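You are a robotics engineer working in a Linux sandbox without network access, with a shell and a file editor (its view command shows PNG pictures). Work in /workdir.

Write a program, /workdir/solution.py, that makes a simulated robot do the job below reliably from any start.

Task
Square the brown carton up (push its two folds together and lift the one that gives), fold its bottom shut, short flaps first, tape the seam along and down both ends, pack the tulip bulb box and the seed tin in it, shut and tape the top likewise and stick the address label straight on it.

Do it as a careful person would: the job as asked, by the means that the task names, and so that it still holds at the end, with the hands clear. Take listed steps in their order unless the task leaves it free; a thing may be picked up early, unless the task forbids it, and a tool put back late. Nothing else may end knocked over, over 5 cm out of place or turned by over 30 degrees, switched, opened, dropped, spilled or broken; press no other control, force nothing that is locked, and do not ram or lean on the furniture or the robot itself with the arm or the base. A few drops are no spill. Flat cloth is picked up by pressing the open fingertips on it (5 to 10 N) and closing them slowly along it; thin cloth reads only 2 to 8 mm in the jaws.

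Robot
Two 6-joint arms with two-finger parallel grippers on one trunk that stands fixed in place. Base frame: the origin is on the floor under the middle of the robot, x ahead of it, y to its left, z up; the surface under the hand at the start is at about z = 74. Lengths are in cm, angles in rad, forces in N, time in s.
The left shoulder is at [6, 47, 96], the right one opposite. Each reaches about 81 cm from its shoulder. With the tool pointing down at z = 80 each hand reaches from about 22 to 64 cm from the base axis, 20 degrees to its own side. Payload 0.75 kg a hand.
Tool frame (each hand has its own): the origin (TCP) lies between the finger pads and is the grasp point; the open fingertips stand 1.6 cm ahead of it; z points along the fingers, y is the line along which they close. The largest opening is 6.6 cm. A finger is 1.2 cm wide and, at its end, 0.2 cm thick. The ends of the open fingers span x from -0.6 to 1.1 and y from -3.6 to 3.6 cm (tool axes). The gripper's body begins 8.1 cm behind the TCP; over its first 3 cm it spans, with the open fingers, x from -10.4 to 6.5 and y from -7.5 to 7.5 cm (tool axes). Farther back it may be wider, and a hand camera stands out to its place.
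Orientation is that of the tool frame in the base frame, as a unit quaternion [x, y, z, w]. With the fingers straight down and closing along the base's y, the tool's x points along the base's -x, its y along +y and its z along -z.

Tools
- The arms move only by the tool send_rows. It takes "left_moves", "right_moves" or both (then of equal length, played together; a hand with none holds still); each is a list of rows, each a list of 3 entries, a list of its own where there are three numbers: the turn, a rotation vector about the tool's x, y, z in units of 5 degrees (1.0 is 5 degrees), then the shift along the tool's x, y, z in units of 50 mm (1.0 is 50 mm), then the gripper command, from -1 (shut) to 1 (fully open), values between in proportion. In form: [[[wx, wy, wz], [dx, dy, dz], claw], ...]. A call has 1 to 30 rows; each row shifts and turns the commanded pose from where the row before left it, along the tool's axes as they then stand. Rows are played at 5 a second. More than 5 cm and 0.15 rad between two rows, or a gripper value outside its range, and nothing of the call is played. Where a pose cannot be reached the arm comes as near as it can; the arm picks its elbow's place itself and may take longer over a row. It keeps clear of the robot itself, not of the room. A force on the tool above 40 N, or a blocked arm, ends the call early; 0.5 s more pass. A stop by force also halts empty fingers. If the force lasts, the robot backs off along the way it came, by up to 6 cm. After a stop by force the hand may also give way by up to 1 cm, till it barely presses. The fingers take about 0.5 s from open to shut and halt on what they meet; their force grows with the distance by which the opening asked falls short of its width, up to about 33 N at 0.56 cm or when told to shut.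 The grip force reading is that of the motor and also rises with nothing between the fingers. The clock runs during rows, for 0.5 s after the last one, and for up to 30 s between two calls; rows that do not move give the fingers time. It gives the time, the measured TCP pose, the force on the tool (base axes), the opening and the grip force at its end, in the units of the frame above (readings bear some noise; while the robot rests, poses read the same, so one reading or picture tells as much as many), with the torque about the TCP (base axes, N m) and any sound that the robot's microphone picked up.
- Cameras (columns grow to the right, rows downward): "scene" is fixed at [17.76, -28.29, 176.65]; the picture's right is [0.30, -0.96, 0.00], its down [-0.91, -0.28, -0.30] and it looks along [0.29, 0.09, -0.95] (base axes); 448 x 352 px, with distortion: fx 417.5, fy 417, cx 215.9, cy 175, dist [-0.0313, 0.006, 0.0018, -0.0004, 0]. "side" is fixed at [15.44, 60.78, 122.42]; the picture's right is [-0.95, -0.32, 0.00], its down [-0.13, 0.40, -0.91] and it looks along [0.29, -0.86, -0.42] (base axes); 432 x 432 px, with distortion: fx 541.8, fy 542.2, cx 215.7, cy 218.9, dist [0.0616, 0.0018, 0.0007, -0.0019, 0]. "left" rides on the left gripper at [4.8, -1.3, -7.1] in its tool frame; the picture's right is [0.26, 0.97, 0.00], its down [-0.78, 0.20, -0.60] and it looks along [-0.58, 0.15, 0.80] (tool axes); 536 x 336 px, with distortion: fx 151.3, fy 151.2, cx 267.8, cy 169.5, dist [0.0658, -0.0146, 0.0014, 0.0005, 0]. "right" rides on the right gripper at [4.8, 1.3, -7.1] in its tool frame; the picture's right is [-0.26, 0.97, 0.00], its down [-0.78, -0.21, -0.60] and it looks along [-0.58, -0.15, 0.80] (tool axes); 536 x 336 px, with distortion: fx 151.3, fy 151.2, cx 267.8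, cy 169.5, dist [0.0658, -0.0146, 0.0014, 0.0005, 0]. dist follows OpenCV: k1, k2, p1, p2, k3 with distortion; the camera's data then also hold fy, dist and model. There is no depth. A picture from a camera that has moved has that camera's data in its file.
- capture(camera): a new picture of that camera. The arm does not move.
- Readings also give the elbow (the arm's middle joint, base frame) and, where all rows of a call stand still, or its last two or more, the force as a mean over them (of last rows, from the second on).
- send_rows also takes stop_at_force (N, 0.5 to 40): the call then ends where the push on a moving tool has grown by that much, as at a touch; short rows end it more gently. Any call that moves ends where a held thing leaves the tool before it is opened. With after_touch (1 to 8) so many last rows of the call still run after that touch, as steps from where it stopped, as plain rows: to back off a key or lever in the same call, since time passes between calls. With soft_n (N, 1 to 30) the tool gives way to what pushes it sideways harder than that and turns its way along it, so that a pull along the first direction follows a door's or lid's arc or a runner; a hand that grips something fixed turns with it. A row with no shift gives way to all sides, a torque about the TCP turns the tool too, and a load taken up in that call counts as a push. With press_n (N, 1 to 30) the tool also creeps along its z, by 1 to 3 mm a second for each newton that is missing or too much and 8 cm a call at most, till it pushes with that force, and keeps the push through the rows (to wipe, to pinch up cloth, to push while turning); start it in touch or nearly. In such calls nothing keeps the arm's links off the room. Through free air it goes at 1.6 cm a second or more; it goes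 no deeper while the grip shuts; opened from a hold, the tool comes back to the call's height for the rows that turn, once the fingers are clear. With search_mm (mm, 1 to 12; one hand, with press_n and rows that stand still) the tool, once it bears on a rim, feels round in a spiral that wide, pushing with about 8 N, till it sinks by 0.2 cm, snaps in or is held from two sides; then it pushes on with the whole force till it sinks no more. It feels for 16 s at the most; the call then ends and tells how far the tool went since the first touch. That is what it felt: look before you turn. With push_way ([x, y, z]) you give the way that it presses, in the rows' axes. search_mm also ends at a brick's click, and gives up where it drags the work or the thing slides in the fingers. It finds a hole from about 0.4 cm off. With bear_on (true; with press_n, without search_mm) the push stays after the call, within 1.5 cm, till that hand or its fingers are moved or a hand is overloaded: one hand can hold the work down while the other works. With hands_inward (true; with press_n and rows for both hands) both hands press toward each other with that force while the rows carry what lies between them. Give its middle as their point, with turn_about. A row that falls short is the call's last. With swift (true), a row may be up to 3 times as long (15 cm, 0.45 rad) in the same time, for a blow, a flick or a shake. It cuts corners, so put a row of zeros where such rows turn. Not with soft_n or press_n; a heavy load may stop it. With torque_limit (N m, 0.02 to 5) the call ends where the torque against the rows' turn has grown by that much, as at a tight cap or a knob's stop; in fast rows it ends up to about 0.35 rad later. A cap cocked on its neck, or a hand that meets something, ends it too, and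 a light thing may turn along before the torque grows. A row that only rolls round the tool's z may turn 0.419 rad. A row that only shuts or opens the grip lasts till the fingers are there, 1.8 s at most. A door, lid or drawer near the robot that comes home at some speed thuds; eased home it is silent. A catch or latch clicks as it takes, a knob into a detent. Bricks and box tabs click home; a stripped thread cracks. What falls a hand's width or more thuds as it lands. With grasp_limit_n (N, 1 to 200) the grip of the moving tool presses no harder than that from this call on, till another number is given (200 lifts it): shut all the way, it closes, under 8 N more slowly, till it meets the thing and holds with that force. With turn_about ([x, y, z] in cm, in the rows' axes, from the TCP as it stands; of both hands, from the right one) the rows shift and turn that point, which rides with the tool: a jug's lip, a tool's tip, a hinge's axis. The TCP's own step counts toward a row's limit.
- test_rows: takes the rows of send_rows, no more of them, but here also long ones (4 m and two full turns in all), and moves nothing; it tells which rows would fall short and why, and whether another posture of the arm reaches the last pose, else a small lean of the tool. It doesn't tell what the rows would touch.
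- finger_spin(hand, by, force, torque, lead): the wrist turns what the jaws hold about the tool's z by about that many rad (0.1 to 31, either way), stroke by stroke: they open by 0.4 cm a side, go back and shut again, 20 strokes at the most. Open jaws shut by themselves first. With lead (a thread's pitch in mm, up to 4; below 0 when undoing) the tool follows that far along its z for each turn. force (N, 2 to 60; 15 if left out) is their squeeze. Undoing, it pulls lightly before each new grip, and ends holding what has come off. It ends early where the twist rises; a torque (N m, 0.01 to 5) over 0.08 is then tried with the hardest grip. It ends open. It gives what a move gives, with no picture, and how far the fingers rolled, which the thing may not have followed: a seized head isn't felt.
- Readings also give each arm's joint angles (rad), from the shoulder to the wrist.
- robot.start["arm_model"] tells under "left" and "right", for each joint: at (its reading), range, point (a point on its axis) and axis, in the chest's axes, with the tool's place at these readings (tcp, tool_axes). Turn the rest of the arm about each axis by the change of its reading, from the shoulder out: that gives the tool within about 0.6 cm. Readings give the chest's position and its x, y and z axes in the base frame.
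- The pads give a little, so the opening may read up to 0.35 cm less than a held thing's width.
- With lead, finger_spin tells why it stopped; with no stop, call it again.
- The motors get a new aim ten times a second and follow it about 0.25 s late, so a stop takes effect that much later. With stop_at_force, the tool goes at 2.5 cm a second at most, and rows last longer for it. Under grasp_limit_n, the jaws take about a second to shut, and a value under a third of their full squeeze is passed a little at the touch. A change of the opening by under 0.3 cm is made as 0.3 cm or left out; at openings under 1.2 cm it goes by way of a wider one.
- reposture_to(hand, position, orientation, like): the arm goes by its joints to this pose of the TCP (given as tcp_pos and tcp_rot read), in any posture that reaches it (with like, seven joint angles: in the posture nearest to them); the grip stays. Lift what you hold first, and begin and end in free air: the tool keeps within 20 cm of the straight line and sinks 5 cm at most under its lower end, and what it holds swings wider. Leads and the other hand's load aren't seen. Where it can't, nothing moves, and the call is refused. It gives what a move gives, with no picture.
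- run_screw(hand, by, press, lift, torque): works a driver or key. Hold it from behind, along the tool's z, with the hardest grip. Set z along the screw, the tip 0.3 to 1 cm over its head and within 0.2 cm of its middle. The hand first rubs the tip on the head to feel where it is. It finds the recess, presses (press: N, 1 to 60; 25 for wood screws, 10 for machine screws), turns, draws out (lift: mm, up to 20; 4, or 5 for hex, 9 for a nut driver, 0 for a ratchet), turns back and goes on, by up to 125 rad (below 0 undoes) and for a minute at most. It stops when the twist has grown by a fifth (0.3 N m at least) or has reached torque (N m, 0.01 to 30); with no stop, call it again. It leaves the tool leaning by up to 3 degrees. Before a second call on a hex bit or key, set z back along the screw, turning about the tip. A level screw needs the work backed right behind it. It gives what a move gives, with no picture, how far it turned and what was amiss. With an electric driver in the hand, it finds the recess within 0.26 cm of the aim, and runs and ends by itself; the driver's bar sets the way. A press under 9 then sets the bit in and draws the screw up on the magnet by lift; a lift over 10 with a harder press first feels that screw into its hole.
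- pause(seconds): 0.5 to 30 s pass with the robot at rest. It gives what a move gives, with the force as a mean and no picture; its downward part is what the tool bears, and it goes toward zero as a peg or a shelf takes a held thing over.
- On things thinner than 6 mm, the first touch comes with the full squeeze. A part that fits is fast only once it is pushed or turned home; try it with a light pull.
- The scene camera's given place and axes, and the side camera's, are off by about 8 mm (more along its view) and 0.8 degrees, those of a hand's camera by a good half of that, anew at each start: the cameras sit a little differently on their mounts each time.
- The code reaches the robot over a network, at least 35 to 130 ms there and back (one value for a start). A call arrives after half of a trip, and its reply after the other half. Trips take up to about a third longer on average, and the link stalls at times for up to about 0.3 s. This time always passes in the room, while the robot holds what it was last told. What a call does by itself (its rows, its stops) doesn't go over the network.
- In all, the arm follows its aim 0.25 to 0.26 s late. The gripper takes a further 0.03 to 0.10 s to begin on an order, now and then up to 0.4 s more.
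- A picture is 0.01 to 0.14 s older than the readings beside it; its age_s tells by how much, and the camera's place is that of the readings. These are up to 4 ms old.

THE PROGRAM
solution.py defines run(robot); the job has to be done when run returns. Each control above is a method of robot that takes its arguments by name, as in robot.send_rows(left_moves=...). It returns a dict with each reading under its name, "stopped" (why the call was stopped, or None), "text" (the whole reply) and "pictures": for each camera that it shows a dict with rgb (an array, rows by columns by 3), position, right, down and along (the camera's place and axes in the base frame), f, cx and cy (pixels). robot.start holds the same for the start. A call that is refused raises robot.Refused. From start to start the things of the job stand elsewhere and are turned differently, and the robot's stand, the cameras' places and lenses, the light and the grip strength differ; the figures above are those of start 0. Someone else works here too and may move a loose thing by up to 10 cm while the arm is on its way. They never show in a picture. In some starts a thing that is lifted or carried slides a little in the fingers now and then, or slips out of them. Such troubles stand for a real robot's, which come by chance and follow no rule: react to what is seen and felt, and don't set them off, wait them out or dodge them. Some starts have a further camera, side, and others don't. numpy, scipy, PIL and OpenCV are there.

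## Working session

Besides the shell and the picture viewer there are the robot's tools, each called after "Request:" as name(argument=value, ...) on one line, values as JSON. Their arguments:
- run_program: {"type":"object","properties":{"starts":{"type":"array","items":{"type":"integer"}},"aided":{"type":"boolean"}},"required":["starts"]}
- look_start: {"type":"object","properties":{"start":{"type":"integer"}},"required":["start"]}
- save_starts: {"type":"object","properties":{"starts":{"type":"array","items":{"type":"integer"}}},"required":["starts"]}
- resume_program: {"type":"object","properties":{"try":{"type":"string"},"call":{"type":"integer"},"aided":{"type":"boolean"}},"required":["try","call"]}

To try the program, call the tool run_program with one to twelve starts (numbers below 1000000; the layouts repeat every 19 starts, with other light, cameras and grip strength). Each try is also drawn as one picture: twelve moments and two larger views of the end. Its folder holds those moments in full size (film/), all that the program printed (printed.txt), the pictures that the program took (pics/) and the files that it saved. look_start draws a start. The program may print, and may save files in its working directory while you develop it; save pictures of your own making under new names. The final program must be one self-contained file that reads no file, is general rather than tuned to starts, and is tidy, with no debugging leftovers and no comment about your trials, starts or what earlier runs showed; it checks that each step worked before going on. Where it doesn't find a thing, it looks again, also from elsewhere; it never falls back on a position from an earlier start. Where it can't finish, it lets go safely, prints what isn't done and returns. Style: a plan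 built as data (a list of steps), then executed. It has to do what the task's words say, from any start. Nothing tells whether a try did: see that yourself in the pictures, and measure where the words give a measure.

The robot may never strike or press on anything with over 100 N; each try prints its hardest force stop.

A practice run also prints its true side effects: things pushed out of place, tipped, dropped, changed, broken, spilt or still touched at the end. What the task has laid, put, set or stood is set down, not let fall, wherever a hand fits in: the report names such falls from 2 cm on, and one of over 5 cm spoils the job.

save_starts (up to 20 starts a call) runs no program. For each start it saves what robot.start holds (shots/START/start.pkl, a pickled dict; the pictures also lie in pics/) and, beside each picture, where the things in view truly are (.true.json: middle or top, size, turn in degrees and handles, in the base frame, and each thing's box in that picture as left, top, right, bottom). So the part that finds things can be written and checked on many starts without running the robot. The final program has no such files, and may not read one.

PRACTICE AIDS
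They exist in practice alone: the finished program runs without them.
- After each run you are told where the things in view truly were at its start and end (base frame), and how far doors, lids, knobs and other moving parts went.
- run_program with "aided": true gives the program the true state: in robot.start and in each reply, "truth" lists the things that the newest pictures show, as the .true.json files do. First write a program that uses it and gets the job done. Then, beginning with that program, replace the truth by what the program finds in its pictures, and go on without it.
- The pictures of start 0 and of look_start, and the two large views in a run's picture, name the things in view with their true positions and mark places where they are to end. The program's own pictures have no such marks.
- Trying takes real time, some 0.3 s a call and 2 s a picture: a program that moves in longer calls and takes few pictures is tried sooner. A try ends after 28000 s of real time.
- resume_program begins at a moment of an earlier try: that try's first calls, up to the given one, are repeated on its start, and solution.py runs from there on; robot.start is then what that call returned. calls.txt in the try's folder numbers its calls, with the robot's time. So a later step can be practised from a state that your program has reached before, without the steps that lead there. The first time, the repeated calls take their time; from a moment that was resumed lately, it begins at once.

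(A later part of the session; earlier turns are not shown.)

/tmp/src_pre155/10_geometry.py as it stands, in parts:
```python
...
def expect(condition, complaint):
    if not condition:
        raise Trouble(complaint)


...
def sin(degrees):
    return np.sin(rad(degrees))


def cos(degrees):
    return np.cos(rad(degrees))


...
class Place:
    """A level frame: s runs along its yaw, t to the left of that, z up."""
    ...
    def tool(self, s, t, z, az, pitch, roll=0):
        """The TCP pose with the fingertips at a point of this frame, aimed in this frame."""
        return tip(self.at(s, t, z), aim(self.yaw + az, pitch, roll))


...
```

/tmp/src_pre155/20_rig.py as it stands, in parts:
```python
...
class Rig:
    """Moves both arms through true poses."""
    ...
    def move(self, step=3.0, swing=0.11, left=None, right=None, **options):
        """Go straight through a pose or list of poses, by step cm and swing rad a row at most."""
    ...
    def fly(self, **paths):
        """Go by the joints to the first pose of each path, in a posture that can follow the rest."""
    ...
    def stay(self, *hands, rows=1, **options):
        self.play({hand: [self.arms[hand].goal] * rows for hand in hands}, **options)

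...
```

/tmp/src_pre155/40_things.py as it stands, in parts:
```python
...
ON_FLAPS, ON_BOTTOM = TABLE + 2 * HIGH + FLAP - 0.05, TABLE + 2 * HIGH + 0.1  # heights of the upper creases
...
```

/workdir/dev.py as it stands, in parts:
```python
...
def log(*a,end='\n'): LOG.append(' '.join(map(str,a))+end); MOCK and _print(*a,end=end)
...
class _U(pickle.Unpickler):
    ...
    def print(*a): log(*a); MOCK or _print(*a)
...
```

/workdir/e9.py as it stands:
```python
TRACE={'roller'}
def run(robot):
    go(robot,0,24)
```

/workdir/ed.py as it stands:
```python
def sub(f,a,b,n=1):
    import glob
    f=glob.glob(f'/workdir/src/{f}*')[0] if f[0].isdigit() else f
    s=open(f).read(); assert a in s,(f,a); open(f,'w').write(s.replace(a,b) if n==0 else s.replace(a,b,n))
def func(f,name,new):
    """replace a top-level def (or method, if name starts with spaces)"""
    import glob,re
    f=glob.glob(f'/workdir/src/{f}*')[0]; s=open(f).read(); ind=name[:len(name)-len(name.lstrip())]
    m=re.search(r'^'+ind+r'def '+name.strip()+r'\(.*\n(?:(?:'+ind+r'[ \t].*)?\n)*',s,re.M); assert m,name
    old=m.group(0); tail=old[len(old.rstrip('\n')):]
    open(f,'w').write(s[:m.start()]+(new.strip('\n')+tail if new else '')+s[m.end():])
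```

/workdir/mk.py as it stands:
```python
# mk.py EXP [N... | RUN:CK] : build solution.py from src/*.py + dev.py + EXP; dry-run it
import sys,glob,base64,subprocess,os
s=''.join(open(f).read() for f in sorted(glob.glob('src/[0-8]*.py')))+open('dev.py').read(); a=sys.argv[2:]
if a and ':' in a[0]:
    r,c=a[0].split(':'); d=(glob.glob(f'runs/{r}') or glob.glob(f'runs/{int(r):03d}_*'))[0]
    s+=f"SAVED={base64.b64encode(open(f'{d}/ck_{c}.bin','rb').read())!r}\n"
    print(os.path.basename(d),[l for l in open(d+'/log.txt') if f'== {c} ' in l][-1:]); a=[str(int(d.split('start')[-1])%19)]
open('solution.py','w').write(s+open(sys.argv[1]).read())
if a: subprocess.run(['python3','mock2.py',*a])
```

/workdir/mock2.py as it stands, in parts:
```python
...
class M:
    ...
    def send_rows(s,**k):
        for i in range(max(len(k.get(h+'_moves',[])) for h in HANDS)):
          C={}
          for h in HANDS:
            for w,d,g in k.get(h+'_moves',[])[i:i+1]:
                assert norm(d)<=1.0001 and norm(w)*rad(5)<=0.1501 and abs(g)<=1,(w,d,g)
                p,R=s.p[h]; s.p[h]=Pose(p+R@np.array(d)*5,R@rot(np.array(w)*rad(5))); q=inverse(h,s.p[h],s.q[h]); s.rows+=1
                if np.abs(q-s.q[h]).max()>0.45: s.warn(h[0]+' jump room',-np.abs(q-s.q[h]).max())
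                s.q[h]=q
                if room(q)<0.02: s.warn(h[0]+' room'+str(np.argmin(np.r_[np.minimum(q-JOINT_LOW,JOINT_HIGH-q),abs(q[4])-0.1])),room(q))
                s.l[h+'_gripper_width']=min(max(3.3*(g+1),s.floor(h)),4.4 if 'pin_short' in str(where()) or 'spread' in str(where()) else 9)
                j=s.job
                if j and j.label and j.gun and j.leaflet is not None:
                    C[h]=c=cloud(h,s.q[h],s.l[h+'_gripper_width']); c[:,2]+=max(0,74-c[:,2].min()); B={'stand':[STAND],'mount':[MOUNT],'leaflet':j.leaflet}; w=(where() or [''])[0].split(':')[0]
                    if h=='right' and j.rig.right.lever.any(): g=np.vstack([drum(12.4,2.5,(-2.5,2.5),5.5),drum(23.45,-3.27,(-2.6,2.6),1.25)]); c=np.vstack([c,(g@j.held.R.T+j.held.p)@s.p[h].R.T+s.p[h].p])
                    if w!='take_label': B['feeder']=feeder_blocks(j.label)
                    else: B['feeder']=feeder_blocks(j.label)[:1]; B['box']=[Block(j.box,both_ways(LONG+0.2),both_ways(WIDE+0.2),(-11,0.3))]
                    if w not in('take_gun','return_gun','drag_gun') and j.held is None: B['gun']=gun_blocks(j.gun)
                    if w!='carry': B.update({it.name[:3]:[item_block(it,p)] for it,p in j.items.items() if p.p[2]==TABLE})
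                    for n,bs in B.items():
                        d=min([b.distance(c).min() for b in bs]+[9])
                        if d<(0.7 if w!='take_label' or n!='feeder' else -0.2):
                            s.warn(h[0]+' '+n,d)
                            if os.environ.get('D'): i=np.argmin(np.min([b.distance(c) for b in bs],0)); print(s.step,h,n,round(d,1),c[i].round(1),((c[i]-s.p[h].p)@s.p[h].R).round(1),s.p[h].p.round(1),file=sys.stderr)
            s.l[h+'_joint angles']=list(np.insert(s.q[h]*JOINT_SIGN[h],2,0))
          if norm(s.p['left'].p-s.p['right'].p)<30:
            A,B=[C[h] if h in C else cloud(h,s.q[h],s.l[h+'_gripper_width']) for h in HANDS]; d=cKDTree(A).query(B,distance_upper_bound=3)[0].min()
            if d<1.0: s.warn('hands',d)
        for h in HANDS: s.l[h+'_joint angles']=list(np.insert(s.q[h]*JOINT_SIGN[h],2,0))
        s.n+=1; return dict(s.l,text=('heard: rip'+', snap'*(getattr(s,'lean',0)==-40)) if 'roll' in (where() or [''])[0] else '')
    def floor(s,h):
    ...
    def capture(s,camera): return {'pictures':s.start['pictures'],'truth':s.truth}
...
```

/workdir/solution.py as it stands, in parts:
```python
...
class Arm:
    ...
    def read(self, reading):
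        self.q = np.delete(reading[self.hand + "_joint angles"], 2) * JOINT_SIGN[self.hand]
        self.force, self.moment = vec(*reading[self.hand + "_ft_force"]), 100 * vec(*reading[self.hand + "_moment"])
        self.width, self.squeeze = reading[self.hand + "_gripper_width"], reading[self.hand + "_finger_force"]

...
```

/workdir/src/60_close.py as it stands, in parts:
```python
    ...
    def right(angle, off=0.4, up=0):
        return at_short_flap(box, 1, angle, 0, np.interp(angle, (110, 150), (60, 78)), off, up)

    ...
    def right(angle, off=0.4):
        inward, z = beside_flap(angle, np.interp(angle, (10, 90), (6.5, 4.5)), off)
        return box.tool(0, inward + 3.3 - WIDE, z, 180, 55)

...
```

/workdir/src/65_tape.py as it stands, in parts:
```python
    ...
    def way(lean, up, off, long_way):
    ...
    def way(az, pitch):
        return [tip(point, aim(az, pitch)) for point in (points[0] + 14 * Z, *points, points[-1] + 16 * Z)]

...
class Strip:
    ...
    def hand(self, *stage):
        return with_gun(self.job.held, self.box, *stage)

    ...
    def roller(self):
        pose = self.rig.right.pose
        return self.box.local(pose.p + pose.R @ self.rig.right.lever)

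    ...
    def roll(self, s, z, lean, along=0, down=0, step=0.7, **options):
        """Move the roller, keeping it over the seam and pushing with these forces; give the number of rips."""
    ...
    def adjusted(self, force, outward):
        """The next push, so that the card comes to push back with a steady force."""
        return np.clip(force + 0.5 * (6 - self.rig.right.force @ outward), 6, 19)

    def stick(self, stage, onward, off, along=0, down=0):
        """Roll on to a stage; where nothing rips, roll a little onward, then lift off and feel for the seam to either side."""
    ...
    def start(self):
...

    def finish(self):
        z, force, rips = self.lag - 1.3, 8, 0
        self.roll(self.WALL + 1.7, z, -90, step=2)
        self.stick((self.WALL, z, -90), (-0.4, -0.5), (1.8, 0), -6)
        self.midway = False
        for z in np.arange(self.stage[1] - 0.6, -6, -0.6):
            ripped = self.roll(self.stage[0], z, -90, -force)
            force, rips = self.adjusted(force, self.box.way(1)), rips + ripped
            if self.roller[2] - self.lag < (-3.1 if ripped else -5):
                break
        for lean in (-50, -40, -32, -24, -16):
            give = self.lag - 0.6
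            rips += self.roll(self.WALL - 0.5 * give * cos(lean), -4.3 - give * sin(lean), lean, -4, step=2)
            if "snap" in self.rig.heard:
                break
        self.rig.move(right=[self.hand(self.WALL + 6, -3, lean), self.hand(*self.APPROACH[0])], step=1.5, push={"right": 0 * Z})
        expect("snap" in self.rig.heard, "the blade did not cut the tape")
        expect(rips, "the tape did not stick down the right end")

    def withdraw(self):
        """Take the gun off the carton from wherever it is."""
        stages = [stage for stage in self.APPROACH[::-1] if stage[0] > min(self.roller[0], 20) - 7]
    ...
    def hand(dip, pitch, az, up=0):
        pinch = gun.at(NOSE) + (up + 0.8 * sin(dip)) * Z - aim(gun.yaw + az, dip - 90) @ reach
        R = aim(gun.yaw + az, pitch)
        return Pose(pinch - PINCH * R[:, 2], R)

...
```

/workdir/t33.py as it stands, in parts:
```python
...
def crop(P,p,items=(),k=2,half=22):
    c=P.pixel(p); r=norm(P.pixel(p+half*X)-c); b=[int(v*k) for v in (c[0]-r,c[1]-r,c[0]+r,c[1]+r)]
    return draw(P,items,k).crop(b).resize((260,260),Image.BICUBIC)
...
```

```bash
cd /workdir && cat > e10.py <<'EOF'
def run(robot):
    rig = Rig(robot)
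    box = Place((37.2,-11.7, ON_FLAPS), -58) if robot.start['left_tcp_pos'][0]>36 else Place((30.9,-14.8, ON_FLAPS), -73)
    rig.right.grip=1
    rig.fly(right=box.tool(21, 0, 2, 180, 50))
    rig.stay("right", rows=3)
    robot.capture(camera='right')
EOF
python3 mk.py e10.py
```

```text
(no output)
```

Request:
resume_program(try="158_start319", call=426)

```text
start 319: the program crashed; ended at 647 s after 1 calls; force stops 0; side effects: order carton left bottom is still touched; order carton back bottom is still touched; order carton front bottom is still touched; picture: runs/159_start319/film.png
truly, at the start (base frame, cm): brown carton middle [41.8, -11.2, 74.2], turned -109.0 degrees; tulip bulb box middle [43.5, 11.7, 77.5], turned 92.0 degrees; brown carton inside top [37.6, -9.8, 81.8], turned -109.0 degrees; seed tin middle [30.1, 19.5, 77.7], turned -98.0 degrees; address label middle [59.4, 8.2, 81.5], turned -101.0 degrees; brown carton back wall middle [37.0, -25.4, 75.1], turned to 178.0 degrees (shut 90.0, open 0.0); brown carton back bottom flap middle [28.6, -22.5, 75.1], turned to 0.0 degrees (shut 90.0, open 0.0); brown carton left wall middle [42.8, -8.4, 74.8], turned to 2.0 degrees (shut 90.0, open 0.0); brown carton front bottom flap middle [33.4, -8.4, 74.2], turned to 0.0 degrees (shut 90.0, open 0.0); brown carton back top flap middle [45.4, -28.3, 75.1], turned to 0.0 degrees (shut 90.0, open 0.0); brown carton left bottom flap middle [34.8, -5.6, 74.8], turned to 0.0 degrees (shut 90.0, open 0.0); brown carton right bottom flap middle [27.9, -25.5, 74.4], turned to -0.0 degrees (shut 90.0, open 0.0); brown carton front top flap middle [50.2, -14.1, 74.2], turned to 0.0 degrees (shut 90.0, open 0.0); brown carton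 left top flap middle [50.8, -11.1, 74.8], turned to 0.0 degrees (shut 90.0, open 0.0); red tape gun middle [44.6, -48.9, 76.9], turned -6.0 degrees; label feeder middle [61.9, 7.7, 77.7], turned -101.0 degrees
truly, at the end (base frame, cm): brown carton middle [30.9, -15.5, 86.6], turned -59.0 degrees; tulip bulb box middle [52.3, 31.9, 77.5], turned 91.0 degrees; brown carton inside top [37.4, -11.5, 91.1], turned -59.0 degrees; seed tin middle [30.5, 29.8, 77.7], turned -98.0 degrees; address label middle [59.4, 8.2, 81.5], turned -101.0 degrees; brown carton right bottom flap middle [41.2, -17.5, 91.3], turned to 90.0 degrees (shut 90.0, open 0.0); brown carton front bottom flap middle [34.1, -13.5, 91.7], turned to 90.2 degrees (shut 90.0, open 0.0); brown carton back bottom flap middle [40.9, -9.8, 91.7], turned to 90.3 degrees (shut 90.0, open 0.0); brown carton right wall middle [43.1, -20.8, 86.6], turned to 88.5 degrees (shut 90.0, open 0.0); brown carton back wall middle [44.2, -7.8, 86.6], turned to 91.5 degrees (shut 90.0, open 0.0); brown carton left bottom flap middle [33.9, -5.8, 91.3], turned to 90.0 degrees (shut 90.0, open 0.0); brown carton right top flap middle [43.1, -20.8, 78.2], turned to -0.0 degrees (shut 90.0, open 0.0); brown carton left wall middle [31.9, -2.5, 86.6], turned to 88.5 degrees (shut 90.0, open 0.0); brown carton front top flap middle [30.9, -15.5, 77.8], turned to 1.2 degrees (shut 90.0, open 0.0); brown carton back top flap middle [44.2, -7.8, 77.8], turned to -0.1 degrees (shut 90.0, open 0.0); brown carton left top flap middle [31.9, -2.5, 78.2], turned to 0.0 degrees (shut 90.0, open 0.0)
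truly, parts that move: brown carton back wall turns from 90 (shut) to 0 (open) degrees: 178 at the start, 45 to 178 on the way, 91.5 at the end; brown carton back bottom flap turns from 90 (shut) to 0 (open) degrees: 0 at the start, -6.2 to 90.4 on the way, 90.3 at the end; brown carton left wall turns from 90 (shut) to 0 (open) degrees: 2 at the start, 2 to 135 on the way, 88.5 at the end; brown carton front bottom flap turns from 90 (shut) to 0 (open) degrees: 0 at the start, 0 to 90.3 on the way, 90.2 at the end; brown carton back top flap turns from 90 (shut) to 0 (open) degrees: 0 at the start, -2.4 to 1.6 on the way, -0.1 at the end; brown carton left bottom flap turns from 90 (shut) to 0 (open) degrees: 0 at the start, 0 to 98.4 on the way, 90 at the end; brown carton right bottom flap turns from 90 (shut) to 0 (open) degrees: -0 at the start, -0 to 130.3 on the way, 90 at the end; brown carton front top flap turns from 90 (shut) to 0 (open) degrees: 0 at the start, -0.5 to 3.5 on the way, 1.2 at the end
Traceback (most recent call last):
  File "solution.py", line 2849, in run
    rig.fly(right=box.tool(21, 0, 2, 180, 50))
    ~~~~~~~^^^^^^^^^^^^^^^^^^^^^^^^^^^^^^^^^^^
  File "solution.py", line 440, in fly
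    self.vault(**goals)
    ~~~~~~~~~~^^^^^^^^^
  File "solution.py", line 446, in vault
    self.swing(**{hand: q for hand, q in stage.items() if np.abs(q - self.arms[hand].goal).max() > 0.03})
    ~~~~~~~~~~^^^^^^^^^^^^^^^^^^^^^^^^^^^^^^^^^^^^^^^^^^^^^^^^^^^^^^^^^^^^^^^^^^^^^^^^^^^^^^^^^^^^^^^^^^^
  File "solution.py", line 405, in swing
    self.reposture(arm, q)
    ~~~~~~~~~~~~~~^^^^^^^^
  File "solution.py", line 429, in reposture
    return self.note(reading, [arm.hand])
           ~~~~~~~~~^^^^^^^^^^^^^^^^^^^^^
  File "solution.py", line 2833, in _note
    if c is not None: DATA.append(np.r_[FIRST,s.robot.n,h=='right',q,c,a.goal,r[h+'_ft_force'],r[h+'_moment'],a.push,a.lever,a.weight*a.centre])
                                        ^^^^^
NameError: name 'FIRST' is not defined
```

Request:
resume_program(try="158_start108", call=441)

```text
start 108: the program crashed; ended at 690 s after 1 calls; force stops 0; side effects: order carton back bottom is still touched; order carton front bottom is still touched; picture: runs/160_start108/film.png
truly, at the start (base frame, cm): brown carton middle [30.0, -22.0, 74.2], turned -90.0 degrees; tulip bulb box middle [24.3, -0.1, 77.5], turned -107.0 degrees; brown carton inside top [25.5, -22.0, 81.8], turned -90.0 degrees; seed tin middle [35.9, 10.0, 77.7], turned -171.0 degrees; address label middle [44.0, 1.5, 81.5], turned -90.0 degrees; label feeder middle [46.6, 1.5, 77.7], turned -90.0 degrees; brown carton back top flap middle [38.9, -37.0, 75.1], turned to 0.0 degrees (shut 90.0, open 0.0); brown carton back wall middle [30.0, -37.0, 75.1], turned to 178.0 degrees (shut 90.0, open 0.0); brown carton right wall middle [30.0, -40.0, 74.4], turned to 2.0 degrees (shut 90.0, open 0.0); brown carton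 front top flap middle [38.9, -22.0, 74.2], turned to 0.0 degrees (shut 90.0, open 0.0); brown carton left top flap middle [38.5, -19.0, 74.8], turned to 0.0 degrees (shut 90.0, open 0.0); leaflet middle [65.9, -33.5, 87.3], turned -90.0 degrees; brown carton left wall middle [30.0, -19.0, 74.8], turned to 2.0 degrees (shut 90.0, open 0.0); brown carton back bottom flap middle [21.1, -37.0, 75.1], turned to 0.0 degrees (shut 90.0, open 0.0); brown carton right bottom flap middle [21.5, -40.0, 74.4], turned to -0.0 degrees (shut 90.0, open 0.0); brown carton left bottom flap middle [21.5, -19.0, 74.8], turned to 0.0 degrees (shut 90.0, open 0.0)
truly, at the end (base frame, cm): brown carton middle [23.5, -17.1, 86.6], turned -74.0 degrees; tulip bulb box middle [51.7, 17.6, 77.5], turned -107.0 degrees; brown carton inside top [30.9, -15.0, 91.1], turned -74.0 degrees; seed tin middle [44.0, 24.0, 77.7], turned -172.0 degrees; address label middle [44.0, 1.5, 81.5], turned -90.0 degrees; brown carton right bottom flap middle [32.8, -21.6, 91.3], turned to 90.0 degrees (shut 90.0, open 0.0); brown carton front bottom flap middle [27.2, -16.0, 91.7], turned to 90.2 degrees (shut 90.0, open 0.0); brown carton back bottom flap middle [34.6, -13.9, 91.7], turned to 90.3 degrees (shut 90.0, open 0.0); brown carton right wall middle [33.9, -25.2, 86.6], turned to 89.8 degrees (shut 90.0, open 0.0); brown carton back wall middle [38.3, -12.8, 86.6], turned to 90.2 degrees (shut 90.0, open 0.0); brown carton left bottom flap middle [28.9, -8.4, 91.3], turned to 90.0 degrees (shut 90.0, open 0.0); brown carton right top flap middle [33.9, -25.2, 78.2], turned to -0.0 degrees (shut 90.0, open 0.0); brown carton left wall middle [27.9, -4.7, 86.6], turned to 89.8 degrees (shut 90.0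, open 0.0); brown carton front top flap middle [23.6, -17.1, 77.8], turned to 1.4 degrees (shut 90.0, open 0.0); brown carton back top flap middle [38.2, -12.9, 77.8], turned to 1.3 degrees (shut 90.0, open 0.0); brown carton left top flap middle [27.9, -4.8, 78.2], turned to 1.2 degrees (shut 90.0, open 0.0)
truly, parts that move: brown carton back top flap turns from 90 (shut) to 0 (open) degrees: 0 at the start, -4.4 to 2.6 on the way, 1.3 at the end; brown carton back wall turns from 90 (shut) to 0 (open) degrees: 178 at the start, 45 to 178 on the way, 90.2 at the end; brown carton right wall turns from 90 (shut) to 0 (open) degrees: 2 at the start, 2 to 135 on the way, 89.8 at the end; brown carton front top flap turns from 90 (shut) to 0 (open) degrees: 0 at the start, 0 to 2.8 on the way, 1.4 at the end; brown carton left top flap turns from 90 (shut) to 0 (open) degrees: 0 at the start, 0 to 8.3 on the way, 1.2 at the end; brown carton left wall turns from 90 (shut) to 0 (open) degrees: 2 at the start, 2 to 135 on the way, 89.8 at the end; brown carton back bottom flap turns from 90 (shut) to 0 (open) degrees: 0 at the start, -11 to 90.3 on the way, 90.3 at the end; brown carton right bottom flap turns from 90 (shut) to 0 (open) degrees: -0 at the start, -0 to 131.7 on the way, 90 at the end
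Traceback (most recent call last):
  File "solution.py", line 2849, in run
    rig.fly(right=box.tool(21, 0, 2, 180, 50))
    ~~~~~~~^^^^^^^^^^^^^^^^^^^^^^^^^^^^^^^^^^^
  File "solution.py", line 440, in fly
    self.vault(**goals)
    ~~~~~~~~~~^^^^^^^^^
  File "solution.py", line 446, in vault
    self.swing(**{hand: q for hand, q in stage.items() if np.abs(q - self.arms[hand].goal).max() > 0.03})
    ~~~~~~~~~~^^^^^^^^^^^^^^^^^^^^^^^^^^^^^^^^^^^^^^^^^^^^^^^^^^^^^^^^^^^^^^^^^^^^^^^^^^^^^^^^^^^^^^^^^^^
  File "solution.py", line 405, in swing
    self.reposture(arm, q)
    ~~~~~~~~~~~~~~^^^^^^^^
  File "solution.py", line 429, in reposture
    return self.note(reading, [arm.hand])
           ~~~~~~~~~^^^^^^^^^^^^^^^^^^^^^
  File "solution.py", line 2833, in _note
    if c is not None: DATA.append(np.r_[FIRST,s.robot.n,h=='right',q,c,a.goal,r[h+'_ft_force'],r[h+'_moment'],a.push,a.lever,a.weight*a.centre])
                                        ^^^^^
NameError: name 'FIRST' is not defined
```

```bash
cd /workdir && python3 - <<'EOF'
from PIL import Image
import glob
fs=[sorted(glob.glob(f'runs/{r}_*/pics/*_right.png'))[-1] for r in (159,160)]; print(fs)
W=Image.new('RGB',(1200,450))
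for i,f in enumerate(fs): W.paste(Image.open(f).crop((130,0,410,210)).resize((600,450),Image.BICUBIC),(600*i,0))
W.save('v/a.png')
EOF
```

```text
Traceback (most recent call last):
  File "<stdin>", line 3, in <module>
IndexError: list index out of range
```

View /workdir/v/a.png

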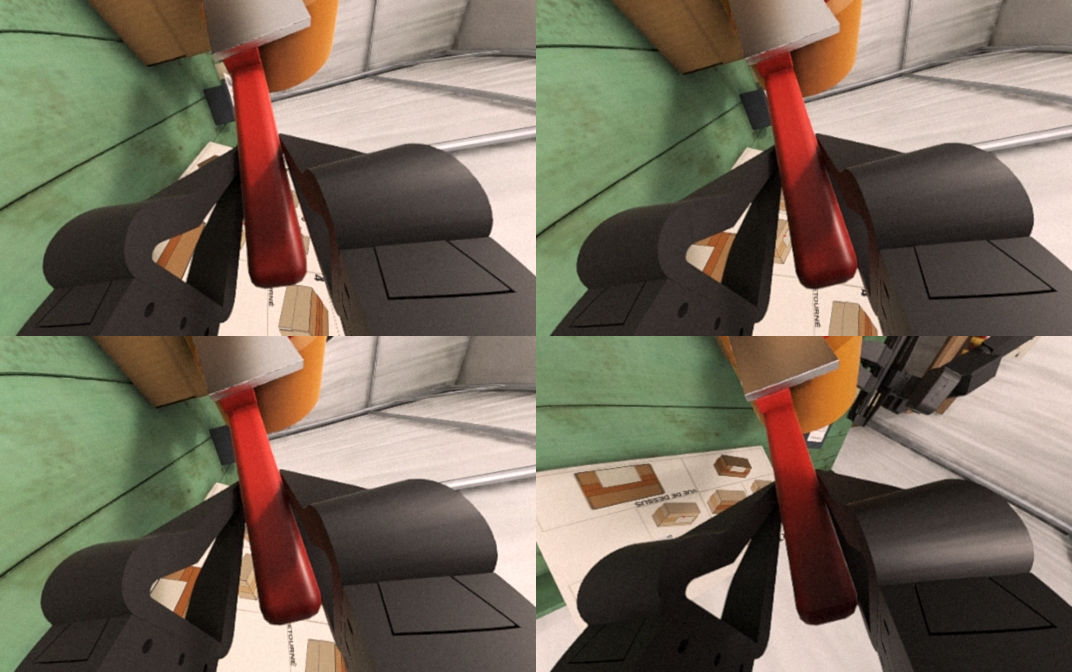

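```bash
cd /workdir && cat src/[0-8]*.py e10.py > solution.py && python3 -c "import ast;ast.parse(open('solution.py').read())"
```

```text
(no output)
```

Request:
resume_program(try="158_start319", call=426)

```text
start 319: the program ran to its end; ended at 649 s after 4 calls; force stops 0; side effects: order carton left bottom is still touched; order carton back bottom is still touched; order carton front bottom is still touched; picture: runs/161_start319/film.png
truly, at the start (base frame, cm): brown carton middle [41.8, -11.2, 74.2], turned -109.0 degrees; tulip bulb box middle [43.5, 11.7, 77.5], turned 92.0 degrees; brown carton inside top [37.6, -9.8, 81.8], turned -109.0 degrees; seed tin middle [30.1, 19.5, 77.7], turned -98.0 degrees; address label middle [59.4, 8.2, 81.5], turned -101.0 degrees; brown carton back wall middle [37.0, -25.4, 75.1], turned to 178.0 degrees (shut 90.0, open 0.0); brown carton back bottom flap middle [28.6, -22.5, 75.1], turned to 0.0 degrees (shut 90.0, open 0.0); brown carton left wall middle [42.8, -8.4, 74.8], turned to 2.0 degrees (shut 90.0, open 0.0); brown carton front bottom flap middle [33.4, -8.4, 74.2], turned to 0.0 degrees (shut 90.0, open 0.0); brown carton back top flap middle [45.4, -28.3, 75.1], turned to 0.0 degrees (shut 90.0, open 0.0); brown carton left bottom flap middle [34.8, -5.6, 74.8], turned to 0.0 degrees (shut 90.0, open 0.0); brown carton right bottom flap middle [27.9, -25.5, 74.4], turned to -0.0 degrees (shut 90.0, open 0.0); brown carton front top flap middle [50.2, -14.1, 74.2], turned to 0.0 degrees (shut 90.0, open 0.0); brown carton left top flap middle [50.8, -11.1, 74.8], turned to 0.0 degrees (shut 90.0, open 0.0); red tape gun middle [44.6, -48.9, 76.9], turned -6.0 degrees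; label feeder middle [61.9, 7.7, 77.7], turned -101.0 degrees
truly, at the end (base frame, cm): brown carton middle [30.9, -15.5, 86.6], turned -59.0 degrees; tulip bulb box middle [52.3, 31.9, 77.5], turned 91.0 degrees; brown carton inside top [37.4, -11.5, 91.1], turned -59.0 degrees; seed tin middle [30.5, 29.8, 77.7], turned -98.0 degrees; address label middle [59.4, 8.2, 81.5], turned -101.0 degrees; brown carton right bottom flap middle [41.2, -17.5, 91.3], turned to 90.0 degrees (shut 90.0, open 0.0); brown carton front bottom flap middle [34.1, -13.5, 91.7], turned to 90.2 degrees (shut 90.0, open 0.0); brown carton back bottom flap middle [40.9, -9.8, 91.7], turned to 90.3 degrees (shut 90.0, open 0.0); brown carton right wall middle [43.1, -20.8, 86.6], turned to 88.5 degrees (shut 90.0, open 0.0); brown carton back wall middle [44.2, -7.8, 86.6], turned to 91.5 degrees (shut 90.0, open 0.0); brown carton left bottom flap middle [33.9, -5.8, 91.3], turned to 90.0 degrees (shut 90.0, open 0.0); brown carton right top flap middle [43.1, -20.8, 78.2], turned to -0.0 degrees (shut 90.0, open 0.0); brown carton left wall middle [31.9, -2.5, 86.6], turned to 88.5 degrees (shut 90.0, open 0.0); brown carton front top flap middle [30.9, -15.5, 77.8], turned to 1.2 degrees (shut 90.0, open 0.0); brown carton back top flap middle [44.2, -7.8, 77.8], turned to -0.1 degrees (shut 90.0, open 0.0); brown carton left top flap middle [31.9, -2.5, 78.2], turned to 0.0 degrees (shut 90.0, open 0.0)
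truly, parts that move: brown carton back wall turns from 90 (shut) to 0 (open) degrees: 178 at the start, 91.5 to 178 on the way, 91.5 at the end; brown carton back bottom flap turns from 90 (shut) to 0 (open) degrees: 0 at the start, 0 to 90.3 on the way, 90.3 at the end; brown carton left wall turns from 90 (shut) to 0 (open) degrees: 2 at the start, 2 to 88.5 on the way, 88.5 at the end; brown carton front bottom flap turns from 90 (shut) to 0 (open) degrees: 0 at the start, 0 to 90.2 on the way, 90.2 at the end; brown carton back top flap turns from 90 (shut) to 0 (open) degrees: 0 at the start, -0.1 to 0 on the way, -0.1 at the end; brown carton left bottom flap turns from 90 (shut) to 0 (open) degrees: 0 at the start, 0 to 90 on the way, 90 at the end; brown carton right bottom flap turns from 90 (shut) to 0 (open) degrees: -0 at the start, -0 to 90 on the way, 90 at the end; brown carton front top flap turns from 90 (shut) to 0 (open) degrees: 0 at the start, 0 to 1.2 on the way, 1.2 at the end
```

Request:
resume_program(try="158_start108", call=441)

```text
start 108: the program ran to its end; ended at 692 s after 4 calls; force stops 0; side effects: order carton back bottom is still touched; order carton front bottom is still touched; picture: runs/162_start108/film.png
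truly, at the start (base frame, cm): brown carton middle [30.0, -22.0, 74.2], turned -90.0 degrees; tulip bulb box middle [24.3, -0.1, 77.5], turned -107.0 degrees; brown carton inside top [25.5, -22.0, 81.8], turned -90.0 degrees; seed tin middle [35.9, 10.0, 77.7], turned -171.0 degrees; address label middle [44.0, 1.5, 81.5], turned -90.0 degrees; label feeder middle [46.6, 1.5, 77.7], turned -90.0 degrees; brown carton back top flap middle [38.9, -37.0, 75.1], turned to 0.0 degrees (shut 90.0, open 0.0); brown carton back wall middle [30.0, -37.0, 75.1], turned to 178.0 degrees (shut 90.0, open 0.0); brown carton right wall middle [30.0, -40.0, 74.4], turned to 2.0 degrees (shut 90.0, open 0.0); brown carton front top flap middle [38.9, -22.0, 74.2], turned to 0.0 degrees (shut 90.0, open 0.0); brown carton left top flap middle [38.5, -19.0, 74.8], turned to 0.0 degrees (shut 90.0, open 0.0); leaflet middle [65.9, -33.5, 87.3], turned -90.0 degrees; brown carton left wall middle [30.0, -19.0, 74.8], turned to 2.0 degrees (shut 90.0, open 0.0); brown carton back bottom flap middle [21.1, -37.0, 75.1], turned to 0.0 degrees (shut 90.0, open 0.0); brown carton right bottom flap middle [21.5, -40.0, 74.4], turned to -0.0 degrees (shut 90.0, open 0.0); brown carton left bottom flap middle [21.5, -19.0, 74.8], turned to 0.0 degrees (shut 90.0, open 0.0)
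truly, at the end (base frame, cm): brown carton middle [23.5, -17.1, 86.6], turned -74.0 degrees; tulip bulb box middle [51.7, 17.6, 77.5], turned -107.0 degrees; brown carton inside top [30.9, -15.0, 91.1], turned -74.0 degrees; seed tin middle [44.0, 24.0, 77.7], turned -172.0 degrees; address label middle [44.0, 1.5, 81.5], turned -90.0 degrees; brown carton right bottom flap middle [32.8, -21.6, 91.3], turned to 90.0 degrees (shut 90.0, open 0.0); brown carton front bottom flap middle [27.2, -16.0, 91.7], turned to 90.2 degrees (shut 90.0, open 0.0); brown carton back bottom flap middle [34.6, -13.9, 91.7], turned to 90.3 degrees (shut 90.0, open 0.0); brown carton right wall middle [33.9, -25.2, 86.6], turned to 89.8 degrees (shut 90.0, open 0.0); brown carton back wall middle [38.3, -12.8, 86.6], turned to 90.2 degrees (shut 90.0, open 0.0); brown carton left bottom flap middle [28.9, -8.4, 91.3], turned to 90.0 degrees (shut 90.0, open 0.0); brown carton right top flap middle [33.9, -25.2, 78.2], turned to -0.0 degrees (shut 90.0, open 0.0); brown carton front top flap middle [23.6, -17.1, 77.8], turned to 1.4 degrees (shut 90.0, open 0.0); brown carton back top flap middle [38.2, -12.9, 77.8], turned to 1.3 degrees (shut 90.0, open 0.0); red tape gun middle [33.0, -60.2, 76.9], turned 13.0 degrees; leaflet middle [65.9, -33.5, 87.3], turned -90.0 degrees
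truly, parts that move: brown carton back top flap turns from 90 (shut) to 0 (open) degrees: 0 at the start, 0 to 1.3 on the way, 1.3 at the end; brown carton back wall turns from 90 (shut) to 0 (open) degrees: 178 at the start, 90.2 to 178 on the way, 90.2 at the end; brown carton right wall turns from 90 (shut) to 0 (open) degrees: 2 at the start, 2 to 89.8 on the way, 89.8 at the end; brown carton front top flap turns from 90 (shut) to 0 (open) degrees: 0 at the start, 0 to 1.4 on the way, 1.4 at the end; brown carton left top flap turns from 90 (shut) to 0 (open) degrees: 0 at the start, 0 to 0 on the way, 0 at the end; brown carton left wall turns from 90 (shut) to 0 (open) degrees: 2 at the start, 2 to 2 on the way, 2 at the end; brown carton back bottom flap turns from 90 (shut) to 0 (open) degrees: 0 at the start, 0 to 90.3 on the way, 90.3 at the end; brown carton right bottom flap turns from 90 (shut) to 0 (open) degrees: -0 at the start, -0 to 90 on the way, 90 at the end
```

```bash
cd /workdir && rm v/a.png; python3 - <<'EOF'
from PIL import Image
import glob
fs=[sorted(glob.glob(f'runs/{r}_*/pics/*_right.png'))[-1] for r in (161,162)]; print(fs)
W=Image.new('RGB',(1200,450))
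for i,f in enumerate(fs): W.paste(Image.open(f).crop((130,0,410,210)).resize((600,450),Image.BICUBIC),(600*i,0))
W.save('v/a.png')
EOF
```

```text
['runs/161_start319/pics/477_right.png', 'runs/162_start108/pics/494_right.png']
```

View /workdir/v/a.png

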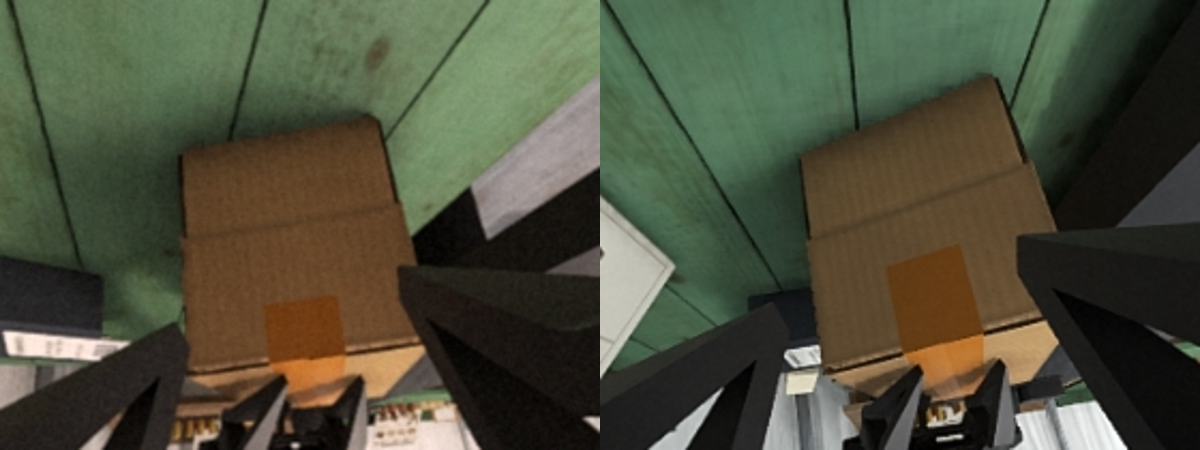

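```bash
cd /workdir; ls v | grep -i "leaf"; ls start0/pics
```

```text
000_left.json
000_left.png
000_right.json
000_right.png
000_scene.json
000_scene.png
000_side.json
000_side.png
```

```bash
cd /workdir && cat > t98c.py <<'EOF'
import re,glob,sys,numpy as np
R=[]
for f in sorted(sum([glob.glob(f'runs/{r}_start*/log.txt') for r in sys.argv[1:]],[])):
    t=open(f).read()
    for m in re.finditer(r'## (\d+) tape the (\w+).*?\n(.*?)(?=## \d+ |\Z)',t,re.S):
        L=[l for l in m.group(3).split('\n') if 'Mz' in l]
        if len(L)<12 or 'SNAP' not in L[-1] or 'true' not in L[0]: continue
        A=[[list(map(float,x.split())) for x in re.findall(r'\[([^\]]*)\]',l)] for l in L]
        k=[i for i,a in enumerate(A) if a[0][0]>13.7][0]
        w=[float(re.findall(r'\] (\d\.\d+)',l)[0]) for l in L]
        e=[i for i in range(k+1,len(L)) if int(re.findall(r'lean (-?\d+)',L[i])[0])<-70][-1]
        last=[A[i][3][2] for i in range(k,len(L)) if 'RIP' in L[i]] or [0]
        R.append((round(w[e]-w[0],2),A[1][3][1],A[4][3][1],round(np.mean([a[3][1] for a in A[k-8:k-2]]),1),A[k][3][1],A[k+1][3][1],A[e][3][1],A[e][1][1],last[-1],A[e][3][2],f.split('/')[1][:3]+':'+f.split('/')[1][9:]+m.group(2)[0]))
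print('dw free left top free first end endpose | lastrip endz')
for r in sorted(R): print(*r)
EOF
python3 t98c.py 122 154 158
```

```text
dw free left top free first end endpose | lastrip endz
0.0 -1.3 -0.7 -0.9 -0.9 -0.9 -1.2 -0.1 -5.0 -4.7 122:109t
0.0 -0.9 -0.3 -0.6 -1.1 -0.9 -0.7 0.1 -4.4 -4.4 122:109b
0.0 -0.9 0.0 -0.1 0.3 -0.1 -0.3 -0.0 -5.8 -5.8 122:106t
0.0 -0.8 -0.4 -0.5 -0.3 -0.3 -0.6 -0.1 -4.9 -4.6 122:103t
0.0 -0.7 0.0 -1.1 -0.8 -1.6 -1.2 0.0 -4.1 -4.1 158:241t
0.0 -0.6 0.2 -0.1 0.3 0.3 -0.1 -0.2 -4.6 -4.6 122:106b
0.0 -0.6 0.2 0.0 0.4 0.5 0.2 0.1 -4.4 -4.4 122:113t
0.0 -0.3 0.5 0.2 0.7 0.4 0.3 -0.0 -4.5 -4.5 122:103b
0.0 -0.2 -0.5 -0.6 -0.3 -1.1 -0.4 0.1 -4.5 -4.5 122:112t
0.0 -0.2 0.2 -0.0 0.3 -0.1 0.1 0.1 -4.3 -4.3 154:374t
0.0 -0.1 0.3 -0.1 0.1 -0.1 0.1 0.1 -4.5 -4.5 154:374b
0.0 0.1 0.1 -0.2 -0.1 -0.3 -0.6 -0.0 -4.2 -4.2 122:114t
0.0 0.2 1.1 0.6 0.3 0.3 0.4 0.2 -4.6 -4.6 122:107b
0.01 -0.1 0.3 0.2 0.5 0.4 0.2 -0.2 -4.7 -4.7 122:112b
0.02 -0.3 0.7 0.8 1.1 1.2 1.0 -0.0 -4.2 -4.2 158:327b
0.02 -0.2 0.4 0.5 0.9 0.7 0.6 0.1 -3.1 -3.1 158:327t
0.03 -0.7 0.1 -0.2 -0.1 -0.3 -0.0 -0.0 -4.3 -4.3 122:98b
0.03 -0.6 0.2 0.1 0.3 0.1 -0.1 -0.0 -3.9 -3.9 122:113b
0.03 -0.5 0.4 0.4 0.2 0.4 0.7 -0.0 -4.2 -4.2 122:111b
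0.03 -0.3 0.1 0.1 0.7 0.3 0.3 -0.0 -4.4 -4.4 122:111t
0.03 -0.2 0.2 -0.2 0.1 -0.6 -0.2 0.1 -3.0 -3.0 122:98t
0.03 0.1 0.2 -0.3 -0.7 -0.7 -0.6 0.1 -4.5 -4.5 122:107t
0.04 -0.8 -0.0 -0.1 -0.2 0.1 -0.2 -0.1 -4.3 -4.3 122:116b
0.04 -0.1 0.6 0.2 -0.2 -0.1 -0.1 0.0 -2.2 -2.2 158:241b
0.05 0.0 0.9 1.0 1.0 0.7 0.8 -0.2 -4.6 -4.6 158:100b
0.05 0.2 0.8 0.6 0.6 0.3 0.0 -0.1 -3.4 -3.4 158:100t
0.06 -0.1 0.8 0.7 0.6 0.4 0.6 -0.1 -4.2 -4.2 122:100b
0.06 0.1 0.3 0.1 -0.3 -0.0 0.3 0.2 -4.5 -4.5 122:114b
0.06 0.1 0.7 0.4 0.6 0.5 0.9 -0.1 -2.6 -2.6 158:222b
0.08 -0.8 -0.0 -0.3 0.1 0.5 0.8 -0.2 -4.0 -4.0 158:108b
0.08 -0.5 -0.0 -0.7 -0.1 -0.2 0.5 0.1 -4.2 -4.2 122:108t
0.08 -0.4 0.1 -0.6 -0.3 0.0 0.5 -0.2 -4.5 -4.5 158:108t
0.09 -0.3 -0.0 -1.0 -0.8 -0.7 -0.1 -0.4 -5.1 -5.1 158:336t
0.09 -0.2 0.1 -0.8 -0.5 -1.5 -0.1 -0.2 -3.8 -5.2 158:222t
0.1 -0.5 0.5 -0.1 0.4 0.4 1.2 -0.1 -4.0 -4.0 158:279b
0.1 -0.4 -0.1 -0.4 0.0 -0.4 0.3 -0.2 -4.3 -4.3 158:279t
0.11 -0.8 0.2 -0.1 0.4 1.0 1.3 -0.0 -4.1 -5.9 122:108b
0.11 -0.3 0.3 -0.4 -0.1 -0.2 0.9 -0.1 -2.3 -5.7 158:108b
0.11 0.0 0.5 0.6 0.7 1.3 1.0 -0.2 -5.3 -5.3 158:336b
0.11 0.4 0.7 0.5 0.4 0.4 0.0 0.1 -4.4 -4.4 122:100t
0.12 -0.1 0.2 -0.6 -0.5 0.3 0.6 -0.2 -3.9 -3.9 158:319b
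0.12 0.3 0.9 0.2 0.9 0.7 1.3 0.0 -4.2 -4.2 158:319t
0.12 0.3 1.1 0.8 1.4 1.8 2.0 -0.0 -3.1 -5.7 158:319b
0.12 0.4 1.5 1.3 1.1 2.3 2.3 -0.0 -3.8 -5.4 158:319b
```

```bash
cd /workdir && cat > p_.py <<'EOF'
from ed import *
func('65','    finish','''    def finish(self):
        """Where the gun gives way in the pinch, the roller runs down and aside, so fast that the rips are heard as one."""
        z, force, rips = self.lag - 1.3, 8, 0
        self.roll(self.WALL + 1.7, z, -90, step=2)
        self.stick((self.WALL, z, -90), (-0.4, -0.5), (1.8, 0), -6)
        self.midway, line = False, self.line
        for z in np.arange(self.stage[1] - 0.6, -6, -0.6):
            self.line = line - np.clip(self.lag - 1.4, 0, 1)
            ripped = self.roll(self.stage[0], z, -90, -force)
            force, rips = self.adjusted(force, self.box.way(1)), rips + ripped + (self.lag > 1.9)
            if self.roller[2] - self.lag < (-3.1 if ripped else -5):
                break
        for lean in (-50, -40, -32, -24, -16):
            give = self.lag - 0.6
            rips += self.roll(self.WALL - 0.5 * give * cos(lean), -4.3 - give * sin(lean), lean, -4, step=2)
            if "snap" in self.rig.heard:
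                break
        self.rig.move(right=[self.hand(self.WALL + 6, -3, lean), self.hand(*self.APPROACH[0])], step=1.5, push={"right": 0 * Z})
        expect("snap" in self.rig.heard, "the blade did not cut the tape")
        expect(rips, "the tape did not stick down the right end")
''')
sub('mock2.py',"(getattr(s,'lean',0)==-40)","any(f.name=='finish' and 'rips +=' in f.line for f in traceback.extract_stack())")
EOF
python3 p_.py; python3 mk.py e9.py 3 13; python3 t98b.py 158 >/dev/null; for r in 327 241 222; do awk '/^## (12|22)/,/^## (13|23)/' runs/158_start$r/log.txt | grep -A8 "^ *\[13.8" | grep Mz | sed 's/  */ /g' | cut -c1-120 | awk -v r=$r '(r==327&&NR>9)||(r!=327&&NR<6)'; done
```

```text
3 calls 406 rows 3023 20s {'7.stand_carton r stand': 0.5}
13 calls 409 rows 3029 19s {'7.stand_carton r room2': 0.0, '7.stand_carton r mount': -1.7, '19.stroke l room1': 0.02, '20.shift_hold l room1': 0.01, '22.shift_hold l room1': 0.01}
 [13.8 -0. -0.7] [13.9 0.2 -0.8] [-5. -5. -1.] 2.18 true [13.5 0.9 -1.1] lean -89 Mz 24
RIP [12.1 -0.1 -0.7] [12. 0.2 -1. ] [12. 6. -8.] 2.2 true [11.7 0.7 -1.6] lean -89 Mz 24
 [12.1 -0.3 -1.3] [12. 0.2 -1.4] [ 8. 2. -4.] 2.2 true [11.8 0.7 -2.2] lean -88 Mz 26
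RIP [12.1 -0.3 -1.9] [12. 0.1 -2.1] [ 8. 1. -3.] 2.2 true [11.7 0.6 -3.1] lean -88 Mz 29
 [12. -0.4 -4. ] [10.7 -0.3 -3.5] [ 4. 6. -6.] 2.27 true [11.9 0.9 -4.8] lean -46 Mz 25
 [11.5 -0.2 -3.3] [10.7 0.1 -2.8] [ 6. 7. -6.] 2.27 true [12.2 1.2 -4. ] lean -36 Mz 34
SNAP [11.5 -0.3 -3.5] [10.8 0.2 -2.8] [ 5. 6. -3.] 2.29 true [12.6 1.4 -3.6] lean -27 Mz 38
 [13.8 0.2 -0.7] [13.9 0. -1.1] [-3. -1. -3.] 2.16 true [14. -0.2 -1.5] lean -88 Mz 30
RIP [12.1 0.2 -0.7] [12.1 -0. -1. ] [10. 1. -5.] 2.2 true [12.3 -0.1 -1.8] lean -88 Mz 37
RIP [12.1 0.2 -1.3] [12.1 0. -1.4] [ 7. -2. -1.] 2.2 true [12.3 -0.1 -2.2] lean -88 Mz 34
 [11.8 0.2 -3.5] [11.2 -0.1 -3.3] [ 3. -0. -5.] 2.2 true [12.4 0.5 -4.2] lean -47 Mz 48
SNAP [11.7 0.2 -3.6] [11.1 0.3 -2.9] [ 3. 0. -7.] 2.2 true [12.6 0.8 -3.7] lean -37 Mz 39
 [13.8 0.4 -0.7] [13.7 0.2 -1. ] [-3. -1. -2.] 2.18 true [14.1 0.6 -1.1] lean -89 Mz 23
RIP [12.1 0.3 -0.7] [11.7 -0.1 -0.9] [ 9. 2. -7.] 2.21 true [12.1 0.5 -1.7] lean -88 Mz 30
RIP [12.1 0.3 -1.3] [11.6 -0.1 -1.4] [ 4. -2. -1.] 2.24 true [12. 0.9 -2.6] lean -86 Mz 29
 [11.7 0.4 -3.3] [10.4 -0.3 -2.9] [ 3. 1. -6.] 2.27 true [12.2 1.1 -3.9] lean -47 Mz 21
 [11.5 0.5 -3.3] [10.6 0.3 -2.6] [ 2. -0. -6.] 2.27 true [12.6 1.6 -3.4] lean -36 Mz 32
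```

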